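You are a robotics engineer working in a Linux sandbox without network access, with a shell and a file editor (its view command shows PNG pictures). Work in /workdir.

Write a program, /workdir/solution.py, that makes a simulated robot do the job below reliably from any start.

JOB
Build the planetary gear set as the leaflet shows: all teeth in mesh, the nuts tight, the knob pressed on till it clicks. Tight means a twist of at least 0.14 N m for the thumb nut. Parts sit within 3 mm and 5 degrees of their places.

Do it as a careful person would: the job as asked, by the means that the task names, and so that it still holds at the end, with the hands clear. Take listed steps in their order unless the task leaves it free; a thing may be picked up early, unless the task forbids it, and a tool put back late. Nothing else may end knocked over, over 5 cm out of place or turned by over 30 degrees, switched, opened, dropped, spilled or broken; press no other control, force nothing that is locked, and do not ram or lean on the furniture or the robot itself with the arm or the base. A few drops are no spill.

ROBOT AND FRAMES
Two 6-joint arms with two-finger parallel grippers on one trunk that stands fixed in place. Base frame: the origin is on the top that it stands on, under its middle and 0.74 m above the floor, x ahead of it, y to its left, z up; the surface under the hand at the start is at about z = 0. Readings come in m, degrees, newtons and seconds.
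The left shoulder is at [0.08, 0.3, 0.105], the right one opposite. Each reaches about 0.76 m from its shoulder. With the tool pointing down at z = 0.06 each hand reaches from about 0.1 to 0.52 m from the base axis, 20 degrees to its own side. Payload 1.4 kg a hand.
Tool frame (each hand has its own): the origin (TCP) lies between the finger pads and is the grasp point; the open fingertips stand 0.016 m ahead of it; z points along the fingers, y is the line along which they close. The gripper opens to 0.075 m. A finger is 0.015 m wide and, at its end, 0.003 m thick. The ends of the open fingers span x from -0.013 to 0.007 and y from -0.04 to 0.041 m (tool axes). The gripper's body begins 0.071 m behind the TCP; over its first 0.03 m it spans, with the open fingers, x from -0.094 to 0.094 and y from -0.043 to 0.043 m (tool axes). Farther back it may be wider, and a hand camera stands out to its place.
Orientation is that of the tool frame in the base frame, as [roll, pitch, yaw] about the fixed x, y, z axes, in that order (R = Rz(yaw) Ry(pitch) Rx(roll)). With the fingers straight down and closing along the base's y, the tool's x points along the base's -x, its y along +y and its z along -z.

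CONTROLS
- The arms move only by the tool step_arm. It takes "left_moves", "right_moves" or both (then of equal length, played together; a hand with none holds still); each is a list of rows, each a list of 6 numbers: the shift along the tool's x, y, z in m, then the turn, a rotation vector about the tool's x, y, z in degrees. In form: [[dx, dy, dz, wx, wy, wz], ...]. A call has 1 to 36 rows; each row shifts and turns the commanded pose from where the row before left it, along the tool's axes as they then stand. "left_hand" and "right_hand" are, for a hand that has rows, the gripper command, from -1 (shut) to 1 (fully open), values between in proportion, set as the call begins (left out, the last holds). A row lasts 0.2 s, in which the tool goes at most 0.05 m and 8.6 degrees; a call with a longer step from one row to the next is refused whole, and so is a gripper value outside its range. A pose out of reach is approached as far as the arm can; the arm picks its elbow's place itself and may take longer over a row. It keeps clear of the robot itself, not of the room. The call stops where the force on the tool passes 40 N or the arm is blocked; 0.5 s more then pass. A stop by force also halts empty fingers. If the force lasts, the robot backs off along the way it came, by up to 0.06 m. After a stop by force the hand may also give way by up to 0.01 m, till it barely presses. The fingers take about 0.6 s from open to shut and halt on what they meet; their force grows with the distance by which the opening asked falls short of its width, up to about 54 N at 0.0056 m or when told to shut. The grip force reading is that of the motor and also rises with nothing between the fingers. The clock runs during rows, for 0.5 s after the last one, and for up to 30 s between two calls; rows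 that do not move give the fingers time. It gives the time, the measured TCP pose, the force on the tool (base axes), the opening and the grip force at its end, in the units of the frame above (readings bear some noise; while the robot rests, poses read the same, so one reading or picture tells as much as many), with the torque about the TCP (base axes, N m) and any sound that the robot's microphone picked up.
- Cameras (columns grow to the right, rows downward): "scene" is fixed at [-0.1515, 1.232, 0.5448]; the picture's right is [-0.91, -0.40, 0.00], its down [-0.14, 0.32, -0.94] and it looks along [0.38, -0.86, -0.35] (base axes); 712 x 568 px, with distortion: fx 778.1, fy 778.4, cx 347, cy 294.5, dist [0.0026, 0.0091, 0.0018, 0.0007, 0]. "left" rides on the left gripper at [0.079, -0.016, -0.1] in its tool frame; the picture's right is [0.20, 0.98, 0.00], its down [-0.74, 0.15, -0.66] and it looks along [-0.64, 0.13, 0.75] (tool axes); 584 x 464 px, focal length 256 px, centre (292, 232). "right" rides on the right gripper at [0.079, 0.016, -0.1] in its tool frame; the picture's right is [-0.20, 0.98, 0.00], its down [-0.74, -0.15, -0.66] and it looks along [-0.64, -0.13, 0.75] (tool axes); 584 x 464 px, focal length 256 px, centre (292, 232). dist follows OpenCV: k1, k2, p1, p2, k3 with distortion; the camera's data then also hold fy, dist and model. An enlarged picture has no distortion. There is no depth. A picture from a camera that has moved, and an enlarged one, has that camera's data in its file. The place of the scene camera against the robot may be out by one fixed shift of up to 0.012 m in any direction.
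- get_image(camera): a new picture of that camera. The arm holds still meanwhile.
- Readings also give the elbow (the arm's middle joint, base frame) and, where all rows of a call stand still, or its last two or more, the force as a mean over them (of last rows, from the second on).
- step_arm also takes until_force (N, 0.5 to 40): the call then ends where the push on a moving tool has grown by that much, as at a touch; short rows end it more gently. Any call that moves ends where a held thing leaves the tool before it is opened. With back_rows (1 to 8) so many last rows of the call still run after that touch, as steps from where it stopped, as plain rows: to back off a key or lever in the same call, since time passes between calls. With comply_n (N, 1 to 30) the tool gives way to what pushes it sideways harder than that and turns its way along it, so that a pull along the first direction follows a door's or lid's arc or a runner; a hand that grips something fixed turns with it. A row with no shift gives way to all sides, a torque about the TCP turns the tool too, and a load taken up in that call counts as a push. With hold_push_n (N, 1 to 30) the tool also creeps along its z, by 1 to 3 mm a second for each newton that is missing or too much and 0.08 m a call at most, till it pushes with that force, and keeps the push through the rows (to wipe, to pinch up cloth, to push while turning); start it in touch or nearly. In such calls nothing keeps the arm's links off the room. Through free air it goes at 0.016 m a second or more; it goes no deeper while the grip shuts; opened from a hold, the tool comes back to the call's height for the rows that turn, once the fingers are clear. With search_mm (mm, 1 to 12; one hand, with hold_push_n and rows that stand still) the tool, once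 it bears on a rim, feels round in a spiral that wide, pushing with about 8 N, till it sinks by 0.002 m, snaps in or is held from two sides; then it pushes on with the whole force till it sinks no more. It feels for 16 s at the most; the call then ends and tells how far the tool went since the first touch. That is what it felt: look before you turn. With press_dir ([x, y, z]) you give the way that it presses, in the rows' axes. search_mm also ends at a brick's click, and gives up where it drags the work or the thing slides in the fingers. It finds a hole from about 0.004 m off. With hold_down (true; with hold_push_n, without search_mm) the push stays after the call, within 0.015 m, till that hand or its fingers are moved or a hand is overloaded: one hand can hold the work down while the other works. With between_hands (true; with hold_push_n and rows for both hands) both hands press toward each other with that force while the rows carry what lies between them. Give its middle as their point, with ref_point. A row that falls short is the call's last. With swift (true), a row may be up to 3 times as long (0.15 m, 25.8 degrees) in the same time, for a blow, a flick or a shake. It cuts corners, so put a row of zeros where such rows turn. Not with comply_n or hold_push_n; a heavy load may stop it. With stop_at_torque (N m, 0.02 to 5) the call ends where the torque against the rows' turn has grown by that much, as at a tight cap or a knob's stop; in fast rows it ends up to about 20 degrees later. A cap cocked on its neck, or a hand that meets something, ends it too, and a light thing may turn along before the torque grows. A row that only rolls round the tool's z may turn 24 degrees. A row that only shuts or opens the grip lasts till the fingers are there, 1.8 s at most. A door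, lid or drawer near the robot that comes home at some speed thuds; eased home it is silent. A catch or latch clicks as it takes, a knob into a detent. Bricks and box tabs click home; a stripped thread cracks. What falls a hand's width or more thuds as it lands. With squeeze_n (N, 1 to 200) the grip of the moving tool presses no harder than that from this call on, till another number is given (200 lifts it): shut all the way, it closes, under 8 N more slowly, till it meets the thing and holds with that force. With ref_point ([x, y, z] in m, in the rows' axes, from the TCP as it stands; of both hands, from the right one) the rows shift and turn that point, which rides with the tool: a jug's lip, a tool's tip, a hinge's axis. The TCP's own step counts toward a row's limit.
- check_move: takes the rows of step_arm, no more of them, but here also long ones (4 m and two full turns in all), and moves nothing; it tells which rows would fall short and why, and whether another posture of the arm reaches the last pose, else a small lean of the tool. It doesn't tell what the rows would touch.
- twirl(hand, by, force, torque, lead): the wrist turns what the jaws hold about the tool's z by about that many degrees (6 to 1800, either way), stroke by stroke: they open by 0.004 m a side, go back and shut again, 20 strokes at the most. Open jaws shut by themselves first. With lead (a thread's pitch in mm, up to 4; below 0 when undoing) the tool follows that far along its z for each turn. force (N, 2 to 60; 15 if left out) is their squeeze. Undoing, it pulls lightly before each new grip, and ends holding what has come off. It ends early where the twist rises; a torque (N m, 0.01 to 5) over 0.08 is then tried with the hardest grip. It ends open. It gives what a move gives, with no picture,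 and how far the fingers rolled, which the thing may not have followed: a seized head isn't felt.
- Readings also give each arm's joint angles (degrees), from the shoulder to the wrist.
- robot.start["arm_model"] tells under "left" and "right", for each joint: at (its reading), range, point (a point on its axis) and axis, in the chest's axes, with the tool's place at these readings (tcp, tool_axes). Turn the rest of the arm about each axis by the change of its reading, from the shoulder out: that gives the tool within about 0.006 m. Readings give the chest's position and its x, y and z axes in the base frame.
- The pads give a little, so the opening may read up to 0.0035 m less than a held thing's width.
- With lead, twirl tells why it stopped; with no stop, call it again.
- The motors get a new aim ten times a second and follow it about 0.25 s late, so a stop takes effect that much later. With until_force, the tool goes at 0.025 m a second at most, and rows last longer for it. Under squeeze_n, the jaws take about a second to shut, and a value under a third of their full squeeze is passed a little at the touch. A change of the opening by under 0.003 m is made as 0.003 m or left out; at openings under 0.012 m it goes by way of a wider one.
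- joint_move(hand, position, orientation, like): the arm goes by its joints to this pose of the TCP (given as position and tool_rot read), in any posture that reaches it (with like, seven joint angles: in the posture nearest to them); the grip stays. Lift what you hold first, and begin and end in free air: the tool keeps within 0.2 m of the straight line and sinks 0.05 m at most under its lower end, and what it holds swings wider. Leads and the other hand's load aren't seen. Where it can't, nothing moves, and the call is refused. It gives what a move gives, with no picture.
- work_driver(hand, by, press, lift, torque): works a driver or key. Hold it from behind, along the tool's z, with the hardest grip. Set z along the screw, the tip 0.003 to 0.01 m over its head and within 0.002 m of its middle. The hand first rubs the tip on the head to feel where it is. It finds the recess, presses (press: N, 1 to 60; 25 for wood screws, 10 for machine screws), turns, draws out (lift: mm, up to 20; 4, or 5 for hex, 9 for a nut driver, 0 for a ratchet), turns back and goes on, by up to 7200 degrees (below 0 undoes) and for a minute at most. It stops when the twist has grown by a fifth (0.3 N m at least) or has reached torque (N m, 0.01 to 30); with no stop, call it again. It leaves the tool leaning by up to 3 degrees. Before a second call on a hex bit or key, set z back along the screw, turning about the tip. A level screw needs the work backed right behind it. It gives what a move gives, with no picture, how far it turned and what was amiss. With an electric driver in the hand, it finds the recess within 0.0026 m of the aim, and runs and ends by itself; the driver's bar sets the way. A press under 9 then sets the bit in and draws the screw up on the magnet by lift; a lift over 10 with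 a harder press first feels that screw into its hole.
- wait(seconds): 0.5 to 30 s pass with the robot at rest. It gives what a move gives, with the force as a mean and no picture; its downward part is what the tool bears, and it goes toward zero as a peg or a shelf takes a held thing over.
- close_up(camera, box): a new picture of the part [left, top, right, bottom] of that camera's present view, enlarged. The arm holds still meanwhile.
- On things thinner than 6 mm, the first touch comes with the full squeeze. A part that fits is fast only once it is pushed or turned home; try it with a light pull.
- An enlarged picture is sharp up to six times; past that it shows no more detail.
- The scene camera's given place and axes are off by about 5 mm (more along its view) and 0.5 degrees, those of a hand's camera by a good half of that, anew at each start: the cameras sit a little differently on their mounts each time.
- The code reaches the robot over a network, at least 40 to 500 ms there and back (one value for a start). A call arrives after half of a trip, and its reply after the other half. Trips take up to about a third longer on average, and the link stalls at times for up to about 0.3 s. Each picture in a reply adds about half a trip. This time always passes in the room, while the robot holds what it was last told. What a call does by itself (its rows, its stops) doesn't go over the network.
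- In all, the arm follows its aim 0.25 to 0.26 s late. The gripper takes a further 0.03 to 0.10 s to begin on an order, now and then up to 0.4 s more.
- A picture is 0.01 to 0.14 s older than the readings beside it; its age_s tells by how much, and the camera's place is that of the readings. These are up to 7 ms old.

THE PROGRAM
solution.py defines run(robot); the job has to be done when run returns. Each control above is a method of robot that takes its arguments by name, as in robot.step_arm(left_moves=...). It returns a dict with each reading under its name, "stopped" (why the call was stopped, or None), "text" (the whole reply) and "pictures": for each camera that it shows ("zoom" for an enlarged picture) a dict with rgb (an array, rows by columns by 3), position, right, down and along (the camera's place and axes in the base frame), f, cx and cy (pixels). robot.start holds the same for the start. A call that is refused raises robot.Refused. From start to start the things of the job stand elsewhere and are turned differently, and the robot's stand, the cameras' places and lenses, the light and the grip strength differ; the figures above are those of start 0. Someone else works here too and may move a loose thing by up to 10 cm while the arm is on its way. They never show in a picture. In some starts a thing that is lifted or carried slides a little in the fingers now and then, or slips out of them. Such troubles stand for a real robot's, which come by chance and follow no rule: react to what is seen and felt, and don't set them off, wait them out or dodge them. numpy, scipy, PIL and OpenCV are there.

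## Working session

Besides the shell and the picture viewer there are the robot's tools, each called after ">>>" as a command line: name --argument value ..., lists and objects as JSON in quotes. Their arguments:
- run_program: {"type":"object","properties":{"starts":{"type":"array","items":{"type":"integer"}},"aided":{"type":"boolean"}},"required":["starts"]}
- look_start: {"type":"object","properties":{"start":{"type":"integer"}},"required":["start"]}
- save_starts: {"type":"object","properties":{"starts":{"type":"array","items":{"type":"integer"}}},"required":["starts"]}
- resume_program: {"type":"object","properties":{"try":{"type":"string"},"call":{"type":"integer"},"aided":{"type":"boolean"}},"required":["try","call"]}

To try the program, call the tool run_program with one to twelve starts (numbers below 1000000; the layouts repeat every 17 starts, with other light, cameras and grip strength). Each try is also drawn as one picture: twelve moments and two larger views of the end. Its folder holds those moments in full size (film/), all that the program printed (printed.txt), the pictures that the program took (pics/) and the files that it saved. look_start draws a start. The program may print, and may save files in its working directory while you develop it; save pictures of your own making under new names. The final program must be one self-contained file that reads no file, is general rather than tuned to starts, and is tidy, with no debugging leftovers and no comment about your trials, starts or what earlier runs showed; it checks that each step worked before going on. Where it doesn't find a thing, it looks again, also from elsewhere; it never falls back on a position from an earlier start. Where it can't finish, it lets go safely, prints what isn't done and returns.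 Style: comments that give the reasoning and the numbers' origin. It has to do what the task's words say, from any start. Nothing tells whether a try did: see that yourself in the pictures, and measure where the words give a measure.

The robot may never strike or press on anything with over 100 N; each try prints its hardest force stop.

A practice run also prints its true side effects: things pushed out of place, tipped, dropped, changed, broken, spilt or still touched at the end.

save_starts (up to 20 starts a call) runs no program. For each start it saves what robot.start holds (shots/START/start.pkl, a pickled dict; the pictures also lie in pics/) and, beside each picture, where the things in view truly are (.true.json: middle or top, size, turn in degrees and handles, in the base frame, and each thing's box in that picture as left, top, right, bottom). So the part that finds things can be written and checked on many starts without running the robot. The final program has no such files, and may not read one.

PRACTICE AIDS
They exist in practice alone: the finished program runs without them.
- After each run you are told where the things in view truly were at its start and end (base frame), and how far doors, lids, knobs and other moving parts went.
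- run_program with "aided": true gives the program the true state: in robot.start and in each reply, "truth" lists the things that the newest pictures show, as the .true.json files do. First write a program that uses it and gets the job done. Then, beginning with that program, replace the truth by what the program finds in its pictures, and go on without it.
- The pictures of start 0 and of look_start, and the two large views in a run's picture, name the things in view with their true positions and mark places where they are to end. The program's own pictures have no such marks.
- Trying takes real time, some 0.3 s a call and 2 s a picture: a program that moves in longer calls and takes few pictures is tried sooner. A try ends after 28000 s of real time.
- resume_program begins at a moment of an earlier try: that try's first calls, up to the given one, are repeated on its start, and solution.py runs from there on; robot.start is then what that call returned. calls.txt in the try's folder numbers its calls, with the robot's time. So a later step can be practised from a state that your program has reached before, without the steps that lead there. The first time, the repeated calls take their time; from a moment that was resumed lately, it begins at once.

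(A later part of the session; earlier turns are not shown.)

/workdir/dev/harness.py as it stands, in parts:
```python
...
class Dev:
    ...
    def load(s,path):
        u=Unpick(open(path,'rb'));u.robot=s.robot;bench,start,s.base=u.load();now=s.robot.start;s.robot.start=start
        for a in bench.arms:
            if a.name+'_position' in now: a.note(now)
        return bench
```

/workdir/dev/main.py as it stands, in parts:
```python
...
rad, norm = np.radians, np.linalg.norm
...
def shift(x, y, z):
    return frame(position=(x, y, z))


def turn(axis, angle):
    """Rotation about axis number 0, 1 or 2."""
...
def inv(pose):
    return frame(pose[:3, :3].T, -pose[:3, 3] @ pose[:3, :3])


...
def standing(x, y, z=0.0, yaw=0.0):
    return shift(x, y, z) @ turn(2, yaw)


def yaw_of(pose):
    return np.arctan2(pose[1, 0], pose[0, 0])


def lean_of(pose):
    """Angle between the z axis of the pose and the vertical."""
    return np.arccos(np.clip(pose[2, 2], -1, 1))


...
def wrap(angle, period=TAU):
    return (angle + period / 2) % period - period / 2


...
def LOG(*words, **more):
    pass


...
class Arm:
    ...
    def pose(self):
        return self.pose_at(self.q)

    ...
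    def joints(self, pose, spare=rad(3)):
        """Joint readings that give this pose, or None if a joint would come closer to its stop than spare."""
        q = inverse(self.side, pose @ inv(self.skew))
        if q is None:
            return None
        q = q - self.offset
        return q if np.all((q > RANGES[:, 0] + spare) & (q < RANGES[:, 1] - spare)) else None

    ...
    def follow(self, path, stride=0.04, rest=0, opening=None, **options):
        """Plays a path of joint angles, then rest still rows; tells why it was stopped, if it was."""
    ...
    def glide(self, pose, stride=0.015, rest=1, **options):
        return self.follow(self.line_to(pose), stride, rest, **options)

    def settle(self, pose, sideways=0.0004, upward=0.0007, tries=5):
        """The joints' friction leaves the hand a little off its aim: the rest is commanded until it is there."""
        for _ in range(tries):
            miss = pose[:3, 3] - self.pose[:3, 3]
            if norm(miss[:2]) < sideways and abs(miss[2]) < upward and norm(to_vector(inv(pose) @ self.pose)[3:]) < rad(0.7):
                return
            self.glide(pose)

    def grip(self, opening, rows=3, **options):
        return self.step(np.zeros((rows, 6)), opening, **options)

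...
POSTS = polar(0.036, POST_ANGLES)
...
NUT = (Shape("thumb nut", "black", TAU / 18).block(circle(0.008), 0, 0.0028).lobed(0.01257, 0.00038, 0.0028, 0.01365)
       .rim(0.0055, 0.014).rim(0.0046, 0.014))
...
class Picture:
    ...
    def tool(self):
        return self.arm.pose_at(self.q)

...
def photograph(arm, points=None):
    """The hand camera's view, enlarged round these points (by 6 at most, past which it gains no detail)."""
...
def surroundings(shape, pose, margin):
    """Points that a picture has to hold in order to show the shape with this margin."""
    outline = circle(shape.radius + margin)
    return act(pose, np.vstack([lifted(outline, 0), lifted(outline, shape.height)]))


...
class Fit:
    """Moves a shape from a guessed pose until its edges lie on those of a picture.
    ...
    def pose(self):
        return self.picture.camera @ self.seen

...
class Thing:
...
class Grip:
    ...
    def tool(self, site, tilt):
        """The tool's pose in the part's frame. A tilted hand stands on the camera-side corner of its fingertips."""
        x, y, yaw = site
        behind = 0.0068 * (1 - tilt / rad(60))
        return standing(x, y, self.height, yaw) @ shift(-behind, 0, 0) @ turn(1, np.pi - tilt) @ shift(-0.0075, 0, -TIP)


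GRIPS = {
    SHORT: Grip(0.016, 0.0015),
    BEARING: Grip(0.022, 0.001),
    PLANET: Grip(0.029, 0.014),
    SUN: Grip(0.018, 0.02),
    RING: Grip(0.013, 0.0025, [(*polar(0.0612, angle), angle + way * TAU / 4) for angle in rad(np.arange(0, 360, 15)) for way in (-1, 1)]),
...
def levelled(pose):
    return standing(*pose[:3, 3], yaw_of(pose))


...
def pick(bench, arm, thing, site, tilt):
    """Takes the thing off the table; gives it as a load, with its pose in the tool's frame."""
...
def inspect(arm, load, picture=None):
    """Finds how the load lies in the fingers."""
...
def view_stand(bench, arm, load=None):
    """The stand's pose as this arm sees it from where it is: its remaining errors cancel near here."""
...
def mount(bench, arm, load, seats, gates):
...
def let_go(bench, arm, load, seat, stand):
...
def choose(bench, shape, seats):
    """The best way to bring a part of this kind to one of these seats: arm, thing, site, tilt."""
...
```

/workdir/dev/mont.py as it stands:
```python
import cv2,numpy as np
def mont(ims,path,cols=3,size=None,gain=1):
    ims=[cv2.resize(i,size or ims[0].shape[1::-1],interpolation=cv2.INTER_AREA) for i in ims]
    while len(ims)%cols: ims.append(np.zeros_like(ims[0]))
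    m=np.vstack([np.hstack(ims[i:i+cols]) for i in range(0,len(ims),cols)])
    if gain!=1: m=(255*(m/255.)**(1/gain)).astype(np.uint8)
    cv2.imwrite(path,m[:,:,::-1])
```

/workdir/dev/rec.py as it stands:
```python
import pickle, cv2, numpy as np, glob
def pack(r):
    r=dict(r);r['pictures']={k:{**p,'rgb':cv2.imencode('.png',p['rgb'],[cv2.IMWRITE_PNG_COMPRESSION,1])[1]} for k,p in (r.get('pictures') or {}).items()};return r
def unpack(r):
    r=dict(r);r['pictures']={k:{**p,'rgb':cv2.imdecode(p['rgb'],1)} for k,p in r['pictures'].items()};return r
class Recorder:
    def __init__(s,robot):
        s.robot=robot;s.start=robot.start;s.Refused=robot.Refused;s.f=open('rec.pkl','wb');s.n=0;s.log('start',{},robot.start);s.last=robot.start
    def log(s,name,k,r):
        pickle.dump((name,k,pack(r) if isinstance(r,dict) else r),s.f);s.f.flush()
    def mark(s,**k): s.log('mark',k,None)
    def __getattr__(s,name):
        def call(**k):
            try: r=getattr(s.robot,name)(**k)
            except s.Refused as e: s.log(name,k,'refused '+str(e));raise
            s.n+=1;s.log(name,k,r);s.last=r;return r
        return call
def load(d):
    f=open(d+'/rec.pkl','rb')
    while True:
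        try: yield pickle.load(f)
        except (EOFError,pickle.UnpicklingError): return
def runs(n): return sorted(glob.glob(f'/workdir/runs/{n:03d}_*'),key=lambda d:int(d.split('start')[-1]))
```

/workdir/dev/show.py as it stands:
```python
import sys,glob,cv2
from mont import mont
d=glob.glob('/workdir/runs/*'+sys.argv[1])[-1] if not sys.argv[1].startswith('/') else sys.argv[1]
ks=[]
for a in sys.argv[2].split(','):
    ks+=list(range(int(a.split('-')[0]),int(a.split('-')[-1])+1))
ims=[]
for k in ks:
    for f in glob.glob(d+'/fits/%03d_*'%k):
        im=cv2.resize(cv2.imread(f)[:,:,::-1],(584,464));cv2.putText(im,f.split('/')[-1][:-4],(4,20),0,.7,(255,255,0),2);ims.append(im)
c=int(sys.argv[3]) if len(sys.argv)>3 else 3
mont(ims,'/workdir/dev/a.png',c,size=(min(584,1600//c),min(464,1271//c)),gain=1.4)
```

```bash
cd /workdir/runs; cut -c1-210 $(ls -d 020_*)/log.txt | head -150
```

```text
498 begin [('gear ', [0.373, 0.196, 0.038], 177.0, 0), ('thumb', [0.371, 0.161, 0.085], 37.0, 1)]
498 [('gear ', [0.373, 0.196, 0.038]), ('seale', [0.371, 0.16, 0.025]), ('plane', [0.343, 0.215, 0.033]), ('sun g', [0.372, 0.196, 0.041]), ('long ', [0.405, 0.212, 0.042]), ('short', [0.371, 0.16, 0.018]), ('s
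499 down 97.7 t 700 F [0.5 0.1 0.6] T [-2.  5.  3.] w 24.8 56.3  []
500 down 95.2 t 702 F [ 1.  -0.9  1.3] T [5. 0. 4.] w 24.8 56  []
501 down 90.8 t 704 F [ 0.6 -0.4  1.3] T [0. 4. 2.] w 24.8 55.7  []
502 yaws [  87.2 -142.8  -22.8]
504 nut [-0.  34.7 71.8] q0.74 n217 #1
504     [('gear ', [0.373, 0.196, 0.038], 177.0, 0)]
508 shut [ 0.1 -0.2  1. ] t 717 F [ 0.3 -0.2  0.1] T [0. 4. 2.] w 25.2 7  []
509 half t 721 F [-0.2 -0.6  1.3] T [-6. -2.  5.] w 25.2 6.5  []
510 rolled [ 0.9  1.1 -0.5] 0.124 t 725 F [-0.2 -1.1  0.4] T [-5. -5.  3.] w 25.2 6.8  []
512 nut [-0.5 34.9 71.1] q0.73 n217 #2
512     [('gear ', [0.373, 0.196, 0.038], 177.0, 0)]
514 nut [ 0.2 35.1 71.1] q0.73 n216 #3
514     [('gear ', [0.373, 0.196, 0.038], 177.0, 0)]
517 shut [-0.   0.1  0.4] t 739 F [ 0.   0.3 -0.1] T [-2.  0.  4.] w 25.5 7.4  []
518 half t 742 F [-3.   1.6 -0.7] T [-7. -3.  3.] w 25.5 7.9  []
519 rolled [-0.2  1.  -0.6] -0.163 t 747 F [-0.5 -0.5  1.6] T [-6. -4.  4.] w 25.5 7.6  []
521 nut [-0.4 34.9 70.3] q0.73 n214 #4
521     [('gear ', [0.373, 0.196, 0.038], 177.0, 0)]
523 nut [ 0.2 34.9 70.3] q0.71 n217 #5
523     [('gear ', [0.373, 0.196, 0.038], 177.0, 0)]
526 shut [-0.1  0.4  0.4] t 760 F [-0.2  0.4  0. ] T [-3.  2.  0.] w 25.5 5.9  []
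527 half t 764 F [ 1.3 -0.8 -0.3] T [-8.  5.  4.] w 25.5 5.6  []
528 rolled [-0.3  0.2 -0.8] 0.0481 t 768 F [ 1.4 -1.   2. ] T [-1. -7.  3.] w 25.2 5  []
530 nut [-0.7 34.7 69.3] q0.74 n217 #6
530     [('gear ', [0.373, 0.196, 0.038], 177.0, 0)]
532 nut [ 0.1 35.2 69.4] q0.73 n215 #7
532     [('gear ', [0.373, 0.196, 0.038], 177.0, 0)]
536 shut [ 0.1  0.1 -1. ] t 784 F [0.3 0.2 0.4] T [-1.  6. -2.] w 25.2 5.8  []
537 half t 787 F [-0.3  0.   0.4] T [-6. -3.  6.] w 25.2 5.3  []
538 rolled [-0.   0.4 -1.7] -0.167 t 792 F [0.5 0.3 0.6] T [-3.  0.  1.] w 25.2 6  []
540 nut [-0.3 35.3 68.9] q0.76 n217 #8
540     [('gear ', [0.373, 0.196, 0.038], 177.0, 0)]
542 nut [ 0.1 34.4 68.6] q0.76 n218 #9
542     [('gear ', [0.373, 0.196, 0.038], 177.0, 0)]
544 shut [-0.1 -0.4 -0.2] t 805 F [-0.   0.3  0.2] T [-4. -6.  1.] w 25.5 7.4  []
545 half t 809 F [ 1.9 -0.5 -0.2] T [ 0. -6.  4.] w 25.5 6.9  []
546 rolled [-0.   0.9 -0.8] -0.0583 t 813 F [-2.6  2.   0.6] T [ 1. -2.  2.] w 25.5 7.2  []
548 nut [-0.4 34.7 67.8] q0.72 n216 #10
548     [('gear ', [0.373, 0.196, 0.038], 177.0, 0)]
550 nut [ 0.2 35.1 67.8] q0.75 n215 #11
550     [('gear ', [0.373, 0.196, 0.038], 177.0, 0)]
554 shut [ 0.3 -0.2  0.7] t 828 F [ 0.5 -0.1  0.5] T [0. 3. 0.] w 25.2 6.6  []
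555 half t 832 F [-0.7  0.6  0.9] T [ 0. -1.  3.] w 25.2 6.7  []
556 rolled [ 0.6  1.1 -0.5] -0.267 t 837 F [ 0.6 -0.2  2.4] T [0. 1. 7.] w 25.2 6.5  []
558 nut [-0.6 34.5 66.7] q0.74 n215 #12
558     [('gear ', [0.373, 0.196, 0.038], 177.0, 0)]
560 nut [ 0.2 35.2 67. ] q0.67 n217 #13
560     [('gear ', [0.373, 0.196, 0.038], 177.0, 0)]
562 shut [ 0.3  0.1 -0.6] t 850 F [-0.7  0.3 -0.2] T [-4. -5.  0.] w 25.5 7.4  []
563 half t 853 F [ 3.  -2.  -0.9] T [ 11. -10.   6.] w 25.5 7.8  []
564 rolled [ 0.   0.6 -1.2] 0.137 t 858 F [-0.5  0.  -0.2] T [ -7. -14.   2.] w 25.5 7.4  []
566 nut [-0.2 35.5 66.1] q0.72 n216 #14
566     [('gear ', [0.373, 0.196, 0.038], 177.0, 0)]
568 nut [ 0.4 35.1 66.2] q0.78 n215 #15
568     [('gear ', [0.373, 0.196, 0.038], 177.0, 0)]
570 shut [0.5 1.1 0.3] t 871 F [-0.7  0.4 -0.2] T [-1. -7.  1.] w 25.5 7.5  []
571 half t 875 F [ 3.5 -1.1  0.8] T [10. -6.  4.] w 25.5 6.7  []
572 rolled [-0.7 -0.4 -0.7] -0.259 t 879 F [-0.7 -0.1  0.4] T [-3.  2. -1.] w 25.2 6.2  []
574 nut [-0.3 35.5 65.4] q0.73 n215 #16
574     [('gear ', [0.373, 0.196, 0.038], 177.0, 0)]
576 nut [ 0.4 35.4 65.5] q0.76 n217 #17
576     [('gear ', [0.373, 0.196, 0.038], 177.0, 0)]
578 shut [0.2 0.7 0.1] t 892 F [ 0.5 -0.   0.3] T [0. 2. 5.] w 25.2 4.9  []
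579 half t 896 F [-0.9  0.8  0.5] T [-8.  7.  4.] w 25.2 4.6  []
580 rolled [ 0.2  0.5 -0.8] -0.0632 t 900 F [ 0.6 -0.2  0.8] T [-6. -3.  3.] w 25.2 4.5  []
582 nut [-0.3 35.4 64.6] q0.71 n215 #18
582     [('gear ', [0.373, 0.196, 0.038], 177.0, 0)]
584 nut [ 0.2 35.5 64.6] q0.75 n216 #19
584     [('gear ', [0.373, 0.196, 0.038], 177.0, 0)]
586 shut [0.2 0.6 0.5] t 913 F [-0.2  0.1 -0.3] T [ 6.  3. -1.] w 25.5 7.8  []
587 half t 916 F [-2.7  1.4  0.9] T [-2. -5. 13.] w 25.2 6  []
588 rolled [ 0.8  1.2 -0.6] -0.375 t 921 F [ 2.4 -2.6  1.1] T [-5.  4.  8.] w 25.2 5.2  []
590 nut [-0.4 35.4 64.5] q0.73 n217 #20
590     [('gear ', [0.373, 0.196, 0.038], 177.0, 0)]
592 nut [ 0.4 35.4 64.4] q0.75 n215 #21
592     [('gear ', [0.373, 0.196, 0.038], 177.0, 0)]
596 shut [0.6 0.4 0.2] t 936 F [-1.1  0.3 -0.6] T [4. 0. 9.] w 25.5 8.3  []
597 half t 940 F [ 2.6 -1.6  1.3] T [ 2. -1. 12.] w 25.2 5.2  []
598 rolled [ 4.5  3.6 -0.5] -0.401 t 944 F [ 0.8  0.6 -0.1] T [-5. -9.  5.] w 25.2 5.3  []
600 nut [ 0.3 36.1 64.2] q0.73 n215 #22
600     [('gear ', [0.373, 0.196, 0.038], 177.0, 0)]
602 nut [-0.2 34.6 64. ] q0.74 n216 #23
602     [('gear ', [0.373, 0.196, 0.038], 177.0, 0)]
605 shut [0.1 0.3 1.4] t 958 F [-0.4  0.2 -0.4] T [-5.  0.  2.] w 25.5 6.9  []
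606 half t 963 F [ 0.   0.5 -0.5] T [-4. -3. -1.] w 0 28.9 stopped in row 15 (left hand): the held thing left the tool; the commanded pose is now the measured one []
607 rolled [  7.2 -11.2   0.4] -1.14 t 967 F [ 1.9 -2.1 -0.3] T [ 0. -1.  2.] w 0 28.6  []
609 nut [ 1.1 32.  64.4] q0.70 n179 #24
609     [('gear ', [0.373, 0.196, 0.038], 177.0, 0)]
611 nut [-1.9 31.7 61.6] q0.15 n214 #25
611     [('gear ', [0.361, 0.212, 0.038], 171.0, 0)]
615 shut [-13.8   2.   -1.4] t 983 F [-3.3  1.8  1.4] T [4. 2. 9.] w 25.2 6.7  []
616 half t 987 F [ 0.  -1.1 -1.6] T [8. 3. 3.] w 8.1 0 stopped in row 12 (left hand): the held thing left the tool; the commanded pose is now the measured one []
617 rolled [-24.6  22.5   6.1] 2.44 t 992 F [-5.3  2.2  8.4] T [ 3. 12.  6.] w 0 0  []
619 nut [ 1.  32.7 65.5] q0.10 n216 #26
619     [('gear ', [0.361, 0.212, 0.038], 172.0, 0), ('thumb', [0.356, 0.177, 0.071], 42.0, 0)]
619 checkpoint 619
621 nut [ 1.1 32.  64.4] q0.00 n0 #27
621     [('gear ', [0.401, 0.185, 0.038], -165.0, 0), ('thumb', [0.41, 0.151, 0.071], 65.0, 0)]
626 step 4 0.276 t 1.01e+03 F [-2.2  0.8 -0.5] T [ 2. -1.  0.] w 0 32.7  []
627 step 8 -0.208 t 1.01e+03 F [-2.9  0.4 -0.5] T [4. 2. 4.] w 0 32.4  []
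628 step 12 -0.112 t 1.01e+03 F [-0.1 -0.  -0.4] T [1. 0. 0.] w 0 32.5  []
629 step 16 0.18 t 1.02e+03 F [-1.5  0.1 -1. ] T [-2.  0. -2.] w 0 32.1  []
630 step 20 -0.12 t 1.02e+03 F [-2.4  0.1 -0.7] T [ 0. -1.  0.] w 0 32.2  []
631 step 24 0.0809 t 1.02e+03 F [-1.   0.7 -0.8] T [-1. -2.  1.] w 0 32.3  []
632 step 28 0.0683 t 1.02e+03 F [-0.7  0.3 -0.2] T [ 1. -2. -2.] w 0 32.1  []
633 step 32 -0.237 t 1.02e+03 F [-1.3  0.2 -0.5] T [-1. -2.  1.] w 0 32.5  []
634 step 36 0.262 t 1.02e+03 F [-1.5  1.2 -0.4] T [ 2. -2.  3.] w 0 32.2  []
635 step 40 -0.145 t 1.02e+03 F [-0.4 -0.1 -0.3] T [ 0.  0. -2.] w 0 32.1  []
636 step 44 0.15 t 1.03e+03 F [-0.1 -0.1 -0. ] T [ 1. -2.  2.] w 0 32.1  []
637 step 48 -0.0447 t 1.03e+03 F [0.5 0.4 0.2] T [2. 0. 1.] w 0 32.5  []
638 step 52 0.251 t 1.03e+03 F [-2.4  1.2 -1. ] T [1. 0. 0.] w 0 32.3  []
639 step 56 -0.052 t 1.03e+03 F [-1.4  0.6 -0.1] T [ 2. -1.  0.] w 0 32.5  []
640 step 60 -0.054 t 1.03e+03 F [-2.   0.1 -0.6] T [ 1.  3. -1.] w 0 32.2  []
641 step 64 -0.345 t 1.03e+03 F [ 0.4  0.3 -0.2] T [-2.  2.  3.] w 0 32.3  []
642 step 68 0.248 t 1.03e+03 F [-0.2  0.1 -0.2] T [-2. -1.  2.] w 0 32.6  []
643 step 72 -0.158 t 1.03e+03 F [-0.3  0.6 -0. ] T [-2. -1.  0.] w 0 32.3  []
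644 step 76 0.243 t 1.04e+03 F [-1.6  1.  -0.2] T [4. 1. 1.] w 0 32.3  []
645 step 80 -0.151 t 1.04e+03 F [-1.4  0.8 -0.7] T [1. 2. 5.] w 0 32.2  []
646 step 84 -0.0467 t 1.04e+03 F [-1.9  1.1 -0.7] T [-3.  1.  2.] w 0 32.6  []
647 step 88 0.248 t 1.04e+03 F [ 1.2 -0.1  0.4] T [-1. -2.  1.] w 0 32.5  []
648 step 92 -0.147 t 1.04e+03 F [-2.2  0.8 -0.7] T [-1. -2. -1.] w 0 32  []
649 step 96 -0.145 t 1.04e+03 F [-1.1  0.9 -0.2] T [ 0. -3.  4.] w 0 32.1  []
650 step 100 0.156 t 1.04e+03 F [-2.5  1.3 -0.9] T [0. 0. 2.] w 0 32.3  []
651 step 104 -0.139 t 1.05e+03 F [ 1.6 -0.7  0.1] T [-1.  1.  1.] w 0 32  []
652 step 108 0.164 t 1.05e+03 F [ 2.  -0.5  0.5] T [ 2. -3.  4.] w 0 32  []
653 step 112 -0.0335 t 1.05e+03 F [ 1.6 -0.4  0.2] T [ 4. -3.  0.] w 0 32.4  []
654 step 116 -0.0304 t 1.05e+03 F [-3.   1.6 -0.6] T [-1. -3. -1.] w 0 32.1  []
655 step 120 -0.0275 t 1.05e+03 F [ 0.3 -0.4 -0.1] T [0. 1. 1.] w 0 32.1  []
656 step 124 0.077 t 1.05e+03 F [ 0.5 -0.6 -0.2] T [ 2. -2.  1.] w 0 31.9  []
657 step 128 0.0795 t 1.05e+03 F [ 0.9 -0.2  0.3] T [-2.  3.  1.] w 0 31.9  []
658 step 132 0.0832 t 1.05e+03 F [ 1.7 -0.5  0.1] T [-3.  1.  6.] w 0 32.3  []
659 step 136 -0.121 t 1.06e+03 F [ 2.3 -0.7  0.6] T [4. 3. 0.] w 0 31.7  []
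660 step 140 0.0944 t 1.06e+03 F [ 0.9  0.  -0.7] T [ 1. -3. -1.] w 0 32.7  []
661 step 144 -0.105 t 1.06e+03 F [ 2.3 -1.   0.5] T [ 1. -6.  1.] w 0 32  []
662 step 148 -0.113 t 1.06e+03 F [ 1.  -0.8 -0.3] T [-1. -4.  1.] w 0 32.5  []
663 step 152 -0.202 t 1.06e+03 F [-0.4  0.1 -0.2] T [ 0. -1.  2.] w 0 32.1  []
664 step 156 0.396 t 1.06e+03 F [-0.   0.1 -0.4] T [3. 0. 1.] w 0 31.7  []
665 step 160 -0.209 t 1.06e+03 F [ 2.7 -1.6  0.5] T [-2.  1.  0.] w 0 32.5  []
666 step 164 -0.0987 t 1.07e+03 F [ 0.1  0.2 -0. ] T [1. 1. 0.] w 0 32.5  []
667 step 168 0.295 t 1.07e+03 F [ 2.6 -1.3  0.5] T [1. 1. 1.] w 0 32.1  []
668 step 172 0.00243 t 1.07e+03 F [ 2.2 -1.2  0.7] T [2. 1. 2.] w 0 32.2  []
669 step 176 -0.308 t 1.07e+03 F [ 0.6 -0.5 -0.3] T [-2. -2.  0.] w 0 32.2  []
670 step 180 0.0959 t 1.07e+03 F [ 0.1  0.5 -0.9] T [ 2. -5.  2.] w 0 32.3  []
671 step 184 0.191 t 1.07e+03 F [ 2.  -0.4  0.2] T [-3.  1. -1.] w 0 32.1  []
672 step 188 -0.209 t 1.07e+03 F [ 1.5 -0.9  0.3] T [-2. -2.  4.] w 0 32.3  []
673 step 192 -0.00416 t 1.07e+03 F [ 1.4 -1.2 -0.1] T [ 1.  1. -1.] w 0 32.2  []
674 step 196 0.0822 t 1.08e+03 F [ 1.9 -1.   0.7] T [0. 3. 2.] w 0 32.1  []
675 step 200 -0.00932 t 1.08e+03 F [ 1.9 -1.2  0.7] T [ 2. -1.  3.] w 0 31.9  []
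```

```bash
cd /workdir/runs/020_start7; ls -l --time-style=full-iso fits/*.jpg log.txt solution.py | awk '{print substr($7,1,8),$9}' | sed 's/fits.//' | tr '\n' ' '; sed -n '588,594p' calls.txt; cd ../../dev; python show.py 020_start7 19-26 4
```

```text
14:47:15 001_nut.jpg 14:48:39 002_nut.jpg 14:48:44 003_nut.jpg 14:49:51 004_nut.jpg 14:49:55 005_nut.jpg 14:51:03 006_nut.jpg 14:51:07 007_nut.jpg 14:52:15 008_nut.jpg 14:52:20 009_nut.jpg 14:53:24 010_nut.jpg 14:53:28 011_nut.jpg 14:54:38 012_nut.jpg 14:54:42 013_nut.jpg 14:55:40 014_nut.jpg 14:55:45 015_nut.jpg 14:56:55 016_nut.jpg 14:56:59 017_nut.jpg 14:58:15 018_nut.jpg 14:58:20 019_nut.jpg 14:59:24 020_nut.jpg 14:59:29 021_nut.jpg 15:00:42 022_nut.jpg 15:00:47 023_nut.jpg 15:01:59 024_nut.jpg 15:02:47 025_nut.jpg 15:04:51 026_nut.jpg 15:06:00 027_nut.jpg 15:07:11 028_nut.jpg 15:07:11 log.txt 14:34:47 solution.py 588 920.7 s step_arm
589 922.0 s step_arm
590 922.2 s close_up
591 929.6 s step_arm
592 929.8 s close_up
593 931.2 s step_arm
594 932.4 s step_arm
```

View /workdir/dev/a.png

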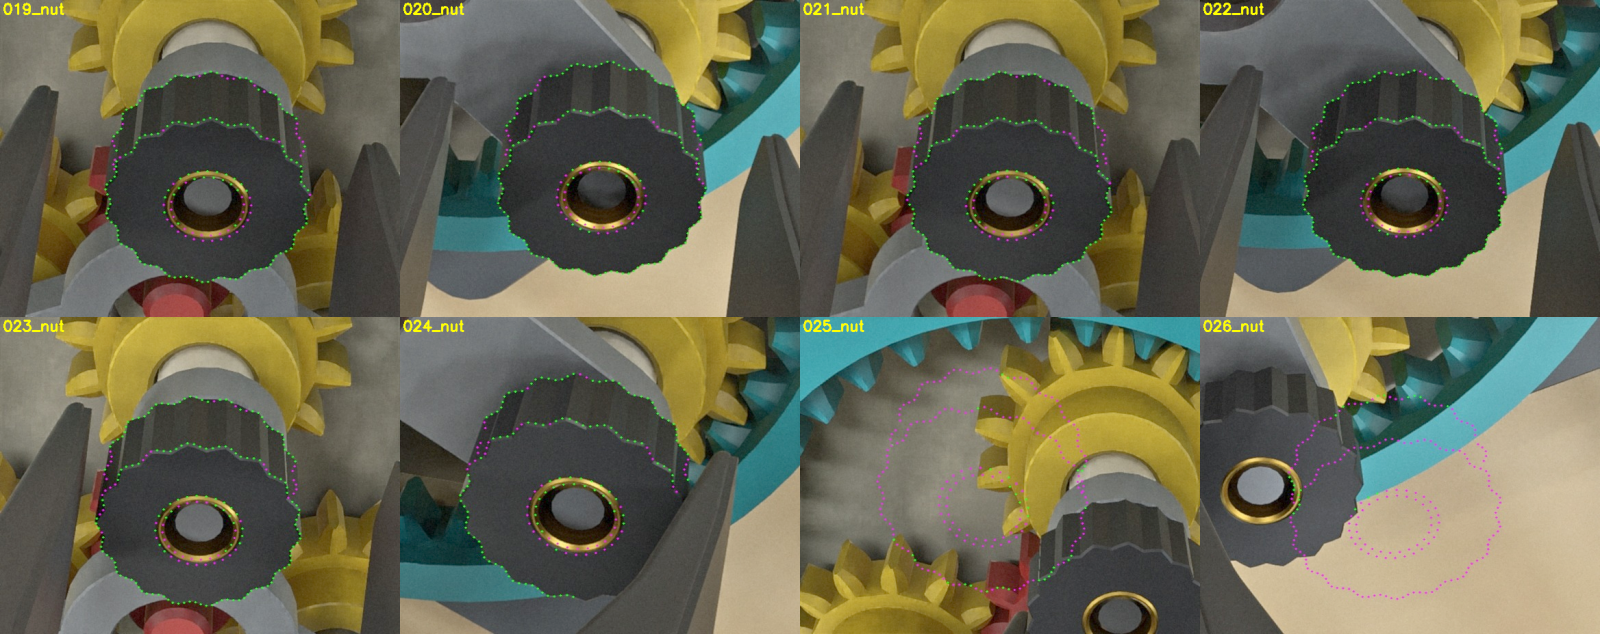

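```bash
cd /workdir/dev; cat > exp.py <<'E'
import sys; sys.path.insert(0,'/workdir/dev')
from harness import *
from main import *
class X:
    def __init__(s,robot,state,base):
        s.D=D=Dev(robot);s.b=b=D.load(state);D.base=base;s.a=b.arms[0];s.nut=b.stand@standing(*POSTS[0],.0646)
    def truth(s):
        return [(t['name'][:5],t['centre'],t['yaw'],t['tilt']) for t in s.D.robot.last.get('truth',[]) if t['name'] in('gear stand','thumb nut','hand knob') and t['centre'][2]>.03]
    def rd(s,tag,*w):
        a=s.a;s.D.LOG(tag,*w,'F',a.force,'T',a.torque*100,'w',a.width*1e3,a.reply[a.name+'_grip_force'],(a.reply['stopped'] or '')[:90],[l for l in a.reply['text'].split('\n') if not l.startswith(('left','right','chest','t:','stopped'))])
    def at(s,y,dz=0): return standing(*s.nut[:2,3],s.nut[2,3]+dz,y)@GRIPS[NUT].tool((0,0,0),0)
    def yaw(s): return yaw_of(s.a.pose@turn(1,np.pi))
    def look(s):
        pic=photograph(s.a,surroundings(NUT,s.nut,.006))
        f=max([Fit(pic,NUT,s.nut@turn(2,k*NUT.period/3),(.002,.002,.002,.01,.01,.2),search=.003) for k in range(3)],key=lambda f:f.quality)
        s.D.LOG('nut',(inv(s.b.stand)@f.pose)[:3,3]*1e3,np.degrees(wrap(yaw_of(f.pose),NUT.period)),s.truth(),fit=f)
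        return levelled(f.pose) if f.quality>.5 else s.nut
E
cat > ../solution.py <<'E'
import sys; sys.path.insert(0,'/workdir/dev')
from exp import *
def run(robot):
    x=X(robot,'/workdir/runs/019_start7/state497.pkl',585);a=x.a;x.nut=x.look();hi=y=x.yaw()
    a.settle(x.at(hi),.0007,.001,3);a.grip(0,3,squeeze_n=25);x.rd('shut');n=0;step=8
    while hi-y<rad(200) and n<12:
        y=x.yaw()-rad(step);a.follow([a.joints(x.at(y))],rest=2);x.rd('step',np.degrees(hi-x.yaw()),np.degrees(wrap(x.yaw()-y)),(a.pose[:3,3]-x.at(y)[:3,3])*1e3)
        if abs(a.torque[2])>.12: n+=1;step=3;x.look()
        if abs(a.torque[2])>.6 or a.width<.02: break
    a.grip(.04,2,squeeze_n=200);x.rd('open');x.look()
E
```

```text
(no output)
```

>>> resume_program --try "runs/020_start7" --call 585 --aided true

```text
start 7: the program ran to its end; ended at 955 s after 40 calls; force stops 0; side effects: none; picture: runs/021_start7/film.png
truly, at the start (base frame, m): gear stand middle [0.372, 0.195, 0.038], turned 176.0 degrees; sealed bearing middle [0.188, 0.299, 0.004], turned 151.0 degrees; planet gear middle [0.385, 0.343, 0.011], turned -97.0 degrees; sun gear middle [0.423, 0.595, 0.019], turned -83.0 degrees; long spacer middle [0.281, 0.048, 0.013], turned 82.0 degrees; short spacer middle [0.151, 0.169, 0.004], turned -89.0 degrees; sealed bearing middle [0.213, 0.423, 0.004], turned -107.0 degrees; ring gear middle [0.408, -0.209, 0.009], turned 14.0 degrees; planet gear middle [0.128, 0.454, 0.011], turned -156.0 degrees; short spacer middle [0.312, 0.538, 0.004], turned 98.0 degrees; sealed bearing middle [0.437, 0.479, 0.004], turned 30.0 degrees; planet gear middle [0.268, 0.335, 0.011], turned 108.0 degrees; long spacer middle [0.487, -0.038, 0.013], turned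 -114.0 degrees; carrier plate middle [0.354, 0.025, 0.004], turned -97.0 degrees; thumb nut middle [0.225, 0.164, 0.007], turned 73.0 degrees; thumb nut middle [0.231, 0.226, 0.007], turned 65.0 degrees
truly, at the end (base frame, m): gear stand middle [0.373, 0.196, 0.038], turned 177.0 degrees; planet gear middle [0.343, 0.215, 0.033], turned -135.0 degrees; sun gear middle [0.372, 0.196, 0.041], turned 164.0 degrees; long spacer middle [0.405, 0.212, 0.042], turned 112.0 degrees; ring gear middle [0.374, 0.196, 0.031], turned 43.0 degrees; planet gear middle [0.371, 0.16, 0.033], turned 124.0 degrees; long spacer middle [0.371, 0.16, 0.042], turned -67.0 degrees; planet gear middle [0.404, 0.212, 0.033], turned 70.0 degrees; long spacer middle [0.343, 0.215, 0.042], turned -101.0 degrees; carrier plate middle [0.38, 0.2, 0.059], turned -63.0 degrees; thumb nut middle [0.225, 0.164, 0.007], turned 73.0 degrees; thumb nut middle [0.371, 0.16, 0.071], turned 37.0 degrees; hand knob middle [0.286, 0.45, 0.021], turned 179.0 degrees; leaflet middle [0.632, 0.127, 0.133], turned -91.0 degrees
```

```bash
cd /workdir/runs; cut -c1-210 $(ls -d 021_*)/log.txt | head -70
```

```text
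586 nut [ 0.1 35.5 64.8] -4.19 [('gear ', [0.373, 0.196, 0.038], 177.0, 0), ('thumb', [0.371, 0.16, 0.071], 144.0, 0)] q0.76 n215 #1
587 shut F [-0.3  0.2 -0.2] T [-4.  1. -3.] w 25.2 21.9  []
588 step 7.62 0.291 [ 0.2  0.4 -0.3] F [-2.2  0.8 -0.2] T [-8. -5.  4.] w 25.2 22.7  []
589 step 15.3 0.295 [-0.1  0.3 -0.4] F [-0.5 -0.1  0. ] T [-5.  1.  6.] w 25.2 21.9  []
590 step 23.4 -0.111 [-0.6 -0.5 -0.1] F [-2.2  0.6  0.1] T [-3. -2.  6.] w 25.2 22.1  []
591 step 31.7 -0.303 [-0.4 -0.2  0.1] F [-3.1  0.8  0. ] T [ -7. -13.   4.] w 25.2 21.9  []
592 step 39.6 0.103 [-0.1  0.3  0.3] F [-0.2 -0.4 -0.2] T [17. 17.  7.] w 25.2 22.4  []
593 step 47.3 0.29 [-0.3  0.1  0.2] F [-0.9  0.3 -0.1] T [-3. -4. -2.] w 25.2 22.2  []
594 step 55.5 -0.115 [-0.5 -0.1  0.1] F [-1.3  0.9 -0.1] T [-7. -7.  5.] w 25.2 21.4  []
595 step 63.5 0.00541 [-0.3 -0.1  0. ] F [-2.2  0.8 -0.2] T [ 4. 12.  5.] w 25.2 21.5  []
596 step 71.5 -0.00935 [-0.3 -0.1  0. ] F [-2.4  0.6 -0.1] T [-3.  0.  3.] w 25.2 21.1  []
597 step 79.5 0.00479 [-0.1  0.5  0.1] F [-4.1  0.9 -0.1] T [-2. -8.  7.] w 25.2 21.7  []
598 step 87 0.497 [-0.5  0.1  0.2] F [-2.1  0.9 -0.1] T [-2.  3. 12.] w 25.2 21.9  []
599 step 94.4 0.513 [-0.5  0.   0.1] F [-1.4  0.5  0.2] T [-2. -8. 19.] w 25.2 21.5  []
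600 nut [-0.2 35.4 64.7] 1.83 [('gear ', [0.373, 0.196, 0.038], 177.0, 0), ('thumb', [0.371, 0.16, 0.071], 50.0, 0)] q0.57 n214 #2
601 step 97.3 0.198 [-0.3 -0.1  0.3] F [ 2.4 -1.1  0.9] T [ 4.  0. 16.] w 25.2 21.8  []
602 nut [-0.5 35.4 64.8] -0.207 [('gear ', [0.373, 0.196, 0.038], 177.0, 0), ('thumb', [0.371, 0.16, 0.071], 48.0, 0)] q0.56 n214 #3
603 step 100 -0.0969 [-0.3  0.1  0.2] F [-2.2  0.7  0.2] T [ 9. -9. 18.] w 25.2 21.2  []
604 nut [-0.5 35.4 64.7] -2.49 [('gear ', [0.373, 0.196, 0.038], 177.0, 0), ('thumb', [0.371, 0.16, 0.071], 45.0, 0)] q0.52 n215 #4
605 step 103 0.2 [ 0.5 -0.4  0.1] F [-0.1 -0.1  0.6] T [-4.  5. 19.] w 25.2 21.9  []
606 nut [-0.3 35.3 64.8] -2.41 [('gear ', [0.373, 0.196, 0.038], 177.0, 0), ('thumb', [0.371, 0.16, 0.071], 45.0, 0)] q0.61 n213 #5
607 step 107 -0.497 [ 0.5 -0.2  0.1] F [-2.3  1.5  0.2] T [-6. -2. 16.] w 24.8 20.4  []
608 nut [-0.5 35.2 64.7] -2.37 [('gear ', [0.373, 0.196, 0.038], 177.0, 0), ('thumb', [0.371, 0.16, 0.071], 45.0, 0)] q0.54 n210 #6
609 step 110 -0.398 [ 0.7 -0.4  0.3] F [ 0.8 -0.3  0.7] T [-11.   1.  12.] w 24.8 21.9  []
610 step 112 0.702 [ 0.7 -0.3  0.1] F [-0.8 -0.1  0.6] T [ 2.  1. 13.] w 24.4 21.5  []
611 nut [-0.5 35.4 64.8] -3 [('gear ', [0.373, 0.196, 0.038], 177.0, 0), ('thumb', [0.371, 0.16, 0.071], 45.0, 0)] q0.59 n202 #7
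612 step 115 0.402 [ 0.8 -0.6  0.1] F [ 0.1 -0.3  0.1] T [13. -1. 20.] w 24.4 21.4  []
613 nut [ 0.1 35.3 64.9] -4.72 [('gear ', [0.373, 0.196, 0.038], 177.0, 0), ('thumb', [0.371, 0.16, 0.071], 43.0, 0)] q0.60 n204 #8
614 step 118 0.103 [ 0.9 -0.6  0.1] F [ 1.1 -1.   0.8] T [-8.  1. 22.] w 24.4 21  []
615 nut [-0.3 35.3 65.1] -7.34 [('gear ', [0.373, 0.196, 0.038], 177.0, 0), ('thumb', [0.371, 0.16, 0.071], 41.0, 0)] q0.62 n202 #9
616 step 121 0.0037 [ 0.8 -0.4  0.1] F [-0.3 -0.8  0.5] T [ 18. -11.  23.] w 24.4 20.7  []
617 nut [-0.3 35.  64.6] -9.22 [('gear ', [0.373, 0.196, 0.038], 177.0, 0), ('thumb', [0.371, 0.16, 0.071], 38.0, 0)] q0.61 n204 #10
618 step 124 0.204 [ 0.6 -0.5  0. ] F [ 1.6 -1.6  1. ] T [ 9.  4. 29.] w 24.4 21.2  []
619 nut [-0.  35.1 65.1] 9.5 [('gear ', [0.373, 0.196, 0.038], 177.0, 0), ('thumb', [0.371, 0.16, 0.071], 37.0, 0)] q0.61 n205 #11
620 step 126 0.601 [ 0.2 -0.3  0.2] F [-1.3 -0.1 -0.2] T [  0. -13.  38.] w 24.4 21.2  []
621 nut [ 0.4 35.  65.2] 9.77 [('gear ', [0.373, 0.196, 0.038], 177.0, 0), ('thumb', [0.371, 0.16, 0.071], 37.0, 0)] q0.61 n207 #12
622 step 130 -0.498 [ 0.3 -0.3  0.4] F [ 1.1 -1.   0.7] T [-6.  6. 28.] w 24.8 22.6  []
623 nut [ 0.2 34.9 64.8] 9.64 [('gear ', [0.373, 0.196, 0.038], 177.0, 0), ('thumb', [0.371, 0.16, 0.071], 37.0, 0)] q0.64 n210 #13
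624 open F [ 0.7 -0.3  0.1] T [-2. -4.  4.] w 39.6 0.1  []
625 nut [ 0.1 35.1 64.9] 9.71 [('gear ', [0.373, 0.196, 0.038], 177.0, 0), ('thumb', [0.371, 0.16, 0.071], 37.0, 0)] q0.59 n217 #14
```

```bash
cd /workdir/dev; cat > ../solution.py <<'E'
import sys; sys.path.insert(0,'/workdir/dev')
from exp import *
def run(robot):
    x=X(robot,'/workdir/runs/019_start7/state497.pkl',585);a=x.a;b=x.b;D=x.D;x.nut=x.look();hi=y=x.yaw()
    a.settle(x.at(hi),.0007,.001,3);a.grip(0,3,squeeze_n=200);x.rd('shut')
    a.follow([a.joints(x.at(y),0) for y in hi-rad(np.arange(7.5,200,7.5))],rest=1,stop_at_torque=.15);x.rd('stroke',np.degrees(wrap(hi-x.yaw())));x.look()
    for n in range(10):
        y=x.yaw()-rad(5);a.follow([a.joints(x.at(y))],rest=2);x.rd('step',np.degrees(hi-x.yaw()),np.degrees(wrap(x.yaw()-y)),(a.pose[:3,3]-x.at(y)[:3,3])*1e3)
        x.look()
        if abs(a.torque[2])>.8 or a.width<.02: break
    a.grip(.04,2);x.rd('open');x.look()
    a.glide(shift(0,0,.03)@a.pose)
    b.stand=levelled(view_stand(b,a).pose)
    b.built.append(Thing(NUT,standing(*POSTS[0],.064)))
    seats=[standing(0,0,.052,y) for y in rad(np.arange(0,360,15))]
    a,t,site,tilt=choose(b,KNOB,seats);load=pick(b,a,t,site,tilt);seat,stand,at,log=mount(b,a,load,seats,[.063])
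    h=lambda:(inv(stand)@a.pose@load.pose)[2,3]
    for i in range(22):
        a.glide(at(h()-.006),.003,2);x.rd('knob',(inv(stand)@a.pose@load.pose)[:3,3]*1e3,np.degrees(lean_of(a.pose@load.pose)))
        if i%3==2: inspect(a,load);D.LOG([(t['centre'],t['foot_top_z']) for t in D.robot.last['truth'] if 'knob' in t['name']])
        if a.reply['stopped'] or 'lick' in a.reply['text']: D.LOG(a.reply['text']);break
    inspect(a,load);a.glide(shift(0,0,.0015*a.force[2])@a.pose,.01,2);log('eased',0)
    let_go(b,a,load,seat,stand);D.LOG([(t['centre'],t['foot_top_z']) for t in D.robot.last['truth'] if 'knob' in t['name']])
E
```

```text
(no output)
```

>>> resume_program --try "runs/020_start7" --call 585 --aided true

```text
start 7: the program ran to its end; ended at 994 s after 68 calls; force stops 1, the hardest at 40 N; side effects: none; picture: runs/022_start7/film.png
truly, at the start (base frame, m): gear stand middle [0.372, 0.195, 0.038], turned 176.0 degrees; sealed bearing middle [0.188, 0.299, 0.004], turned 151.0 degrees; planet gear middle [0.385, 0.343, 0.011], turned -97.0 degrees; sun gear middle [0.423, 0.595, 0.019], turned -83.0 degrees; long spacer middle [0.281, 0.048, 0.013], turned 82.0 degrees; short spacer middle [0.151, 0.169, 0.004], turned -89.0 degrees; sealed bearing middle [0.213, 0.423, 0.004], turned -107.0 degrees; ring gear middle [0.408, -0.209, 0.009], turned 14.0 degrees; planet gear middle [0.128, 0.454, 0.011], turned -156.0 degrees; short spacer middle [0.312, 0.538, 0.004], turned 98.0 degrees; sealed bearing middle [0.437, 0.479, 0.004], turned 30.0 degrees; planet gear middle [0.268, 0.335, 0.011], turned 108.0 degrees; long spacer middle [0.487, -0.038, 0.013], turned -114.0 degrees; carrier plate middle [0.354, 0.025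, 0.004], turned -97.0 degrees; thumb nut middle [0.225, 0.164, 0.007], turned 73.0 degrees; thumb nut middle [0.231, 0.226, 0.007], turned 65.0 degrees
truly, at the end (base frame, m): gear stand middle [0.373, 0.196, 0.038], turned 177.0 degrees; planet gear middle [0.343, 0.215, 0.033], turned -135.0 degrees; sun gear middle [0.373, 0.196, 0.041], turned 164.0 degrees; long spacer middle [0.405, 0.212, 0.042], turned 112.0 degrees; ring gear middle [0.374, 0.196, 0.031], turned 43.0 degrees; planet gear middle [0.371, 0.16, 0.033], turned 123.0 degrees; long spacer middle [0.371, 0.16, 0.042], turned -67.0 degrees; planet gear middle [0.405, 0.212, 0.033], turned 71.0 degrees; long spacer middle [0.343, 0.215, 0.042], turned -101.0 degrees; carrier plate middle [0.38, 0.2, 0.059], turned -63.0 degrees; thumb nut middle [0.225, 0.164, 0.007], turned 73.0 degrees; thumb nut middle [0.371, 0.16, 0.071], turned 37.0 degrees; hand knob middle [0.373, 0.196, 0.074], turned 102.0 degrees; leaflet middle [0.632, 0.127, 0.133], turned -91.0 degrees
```

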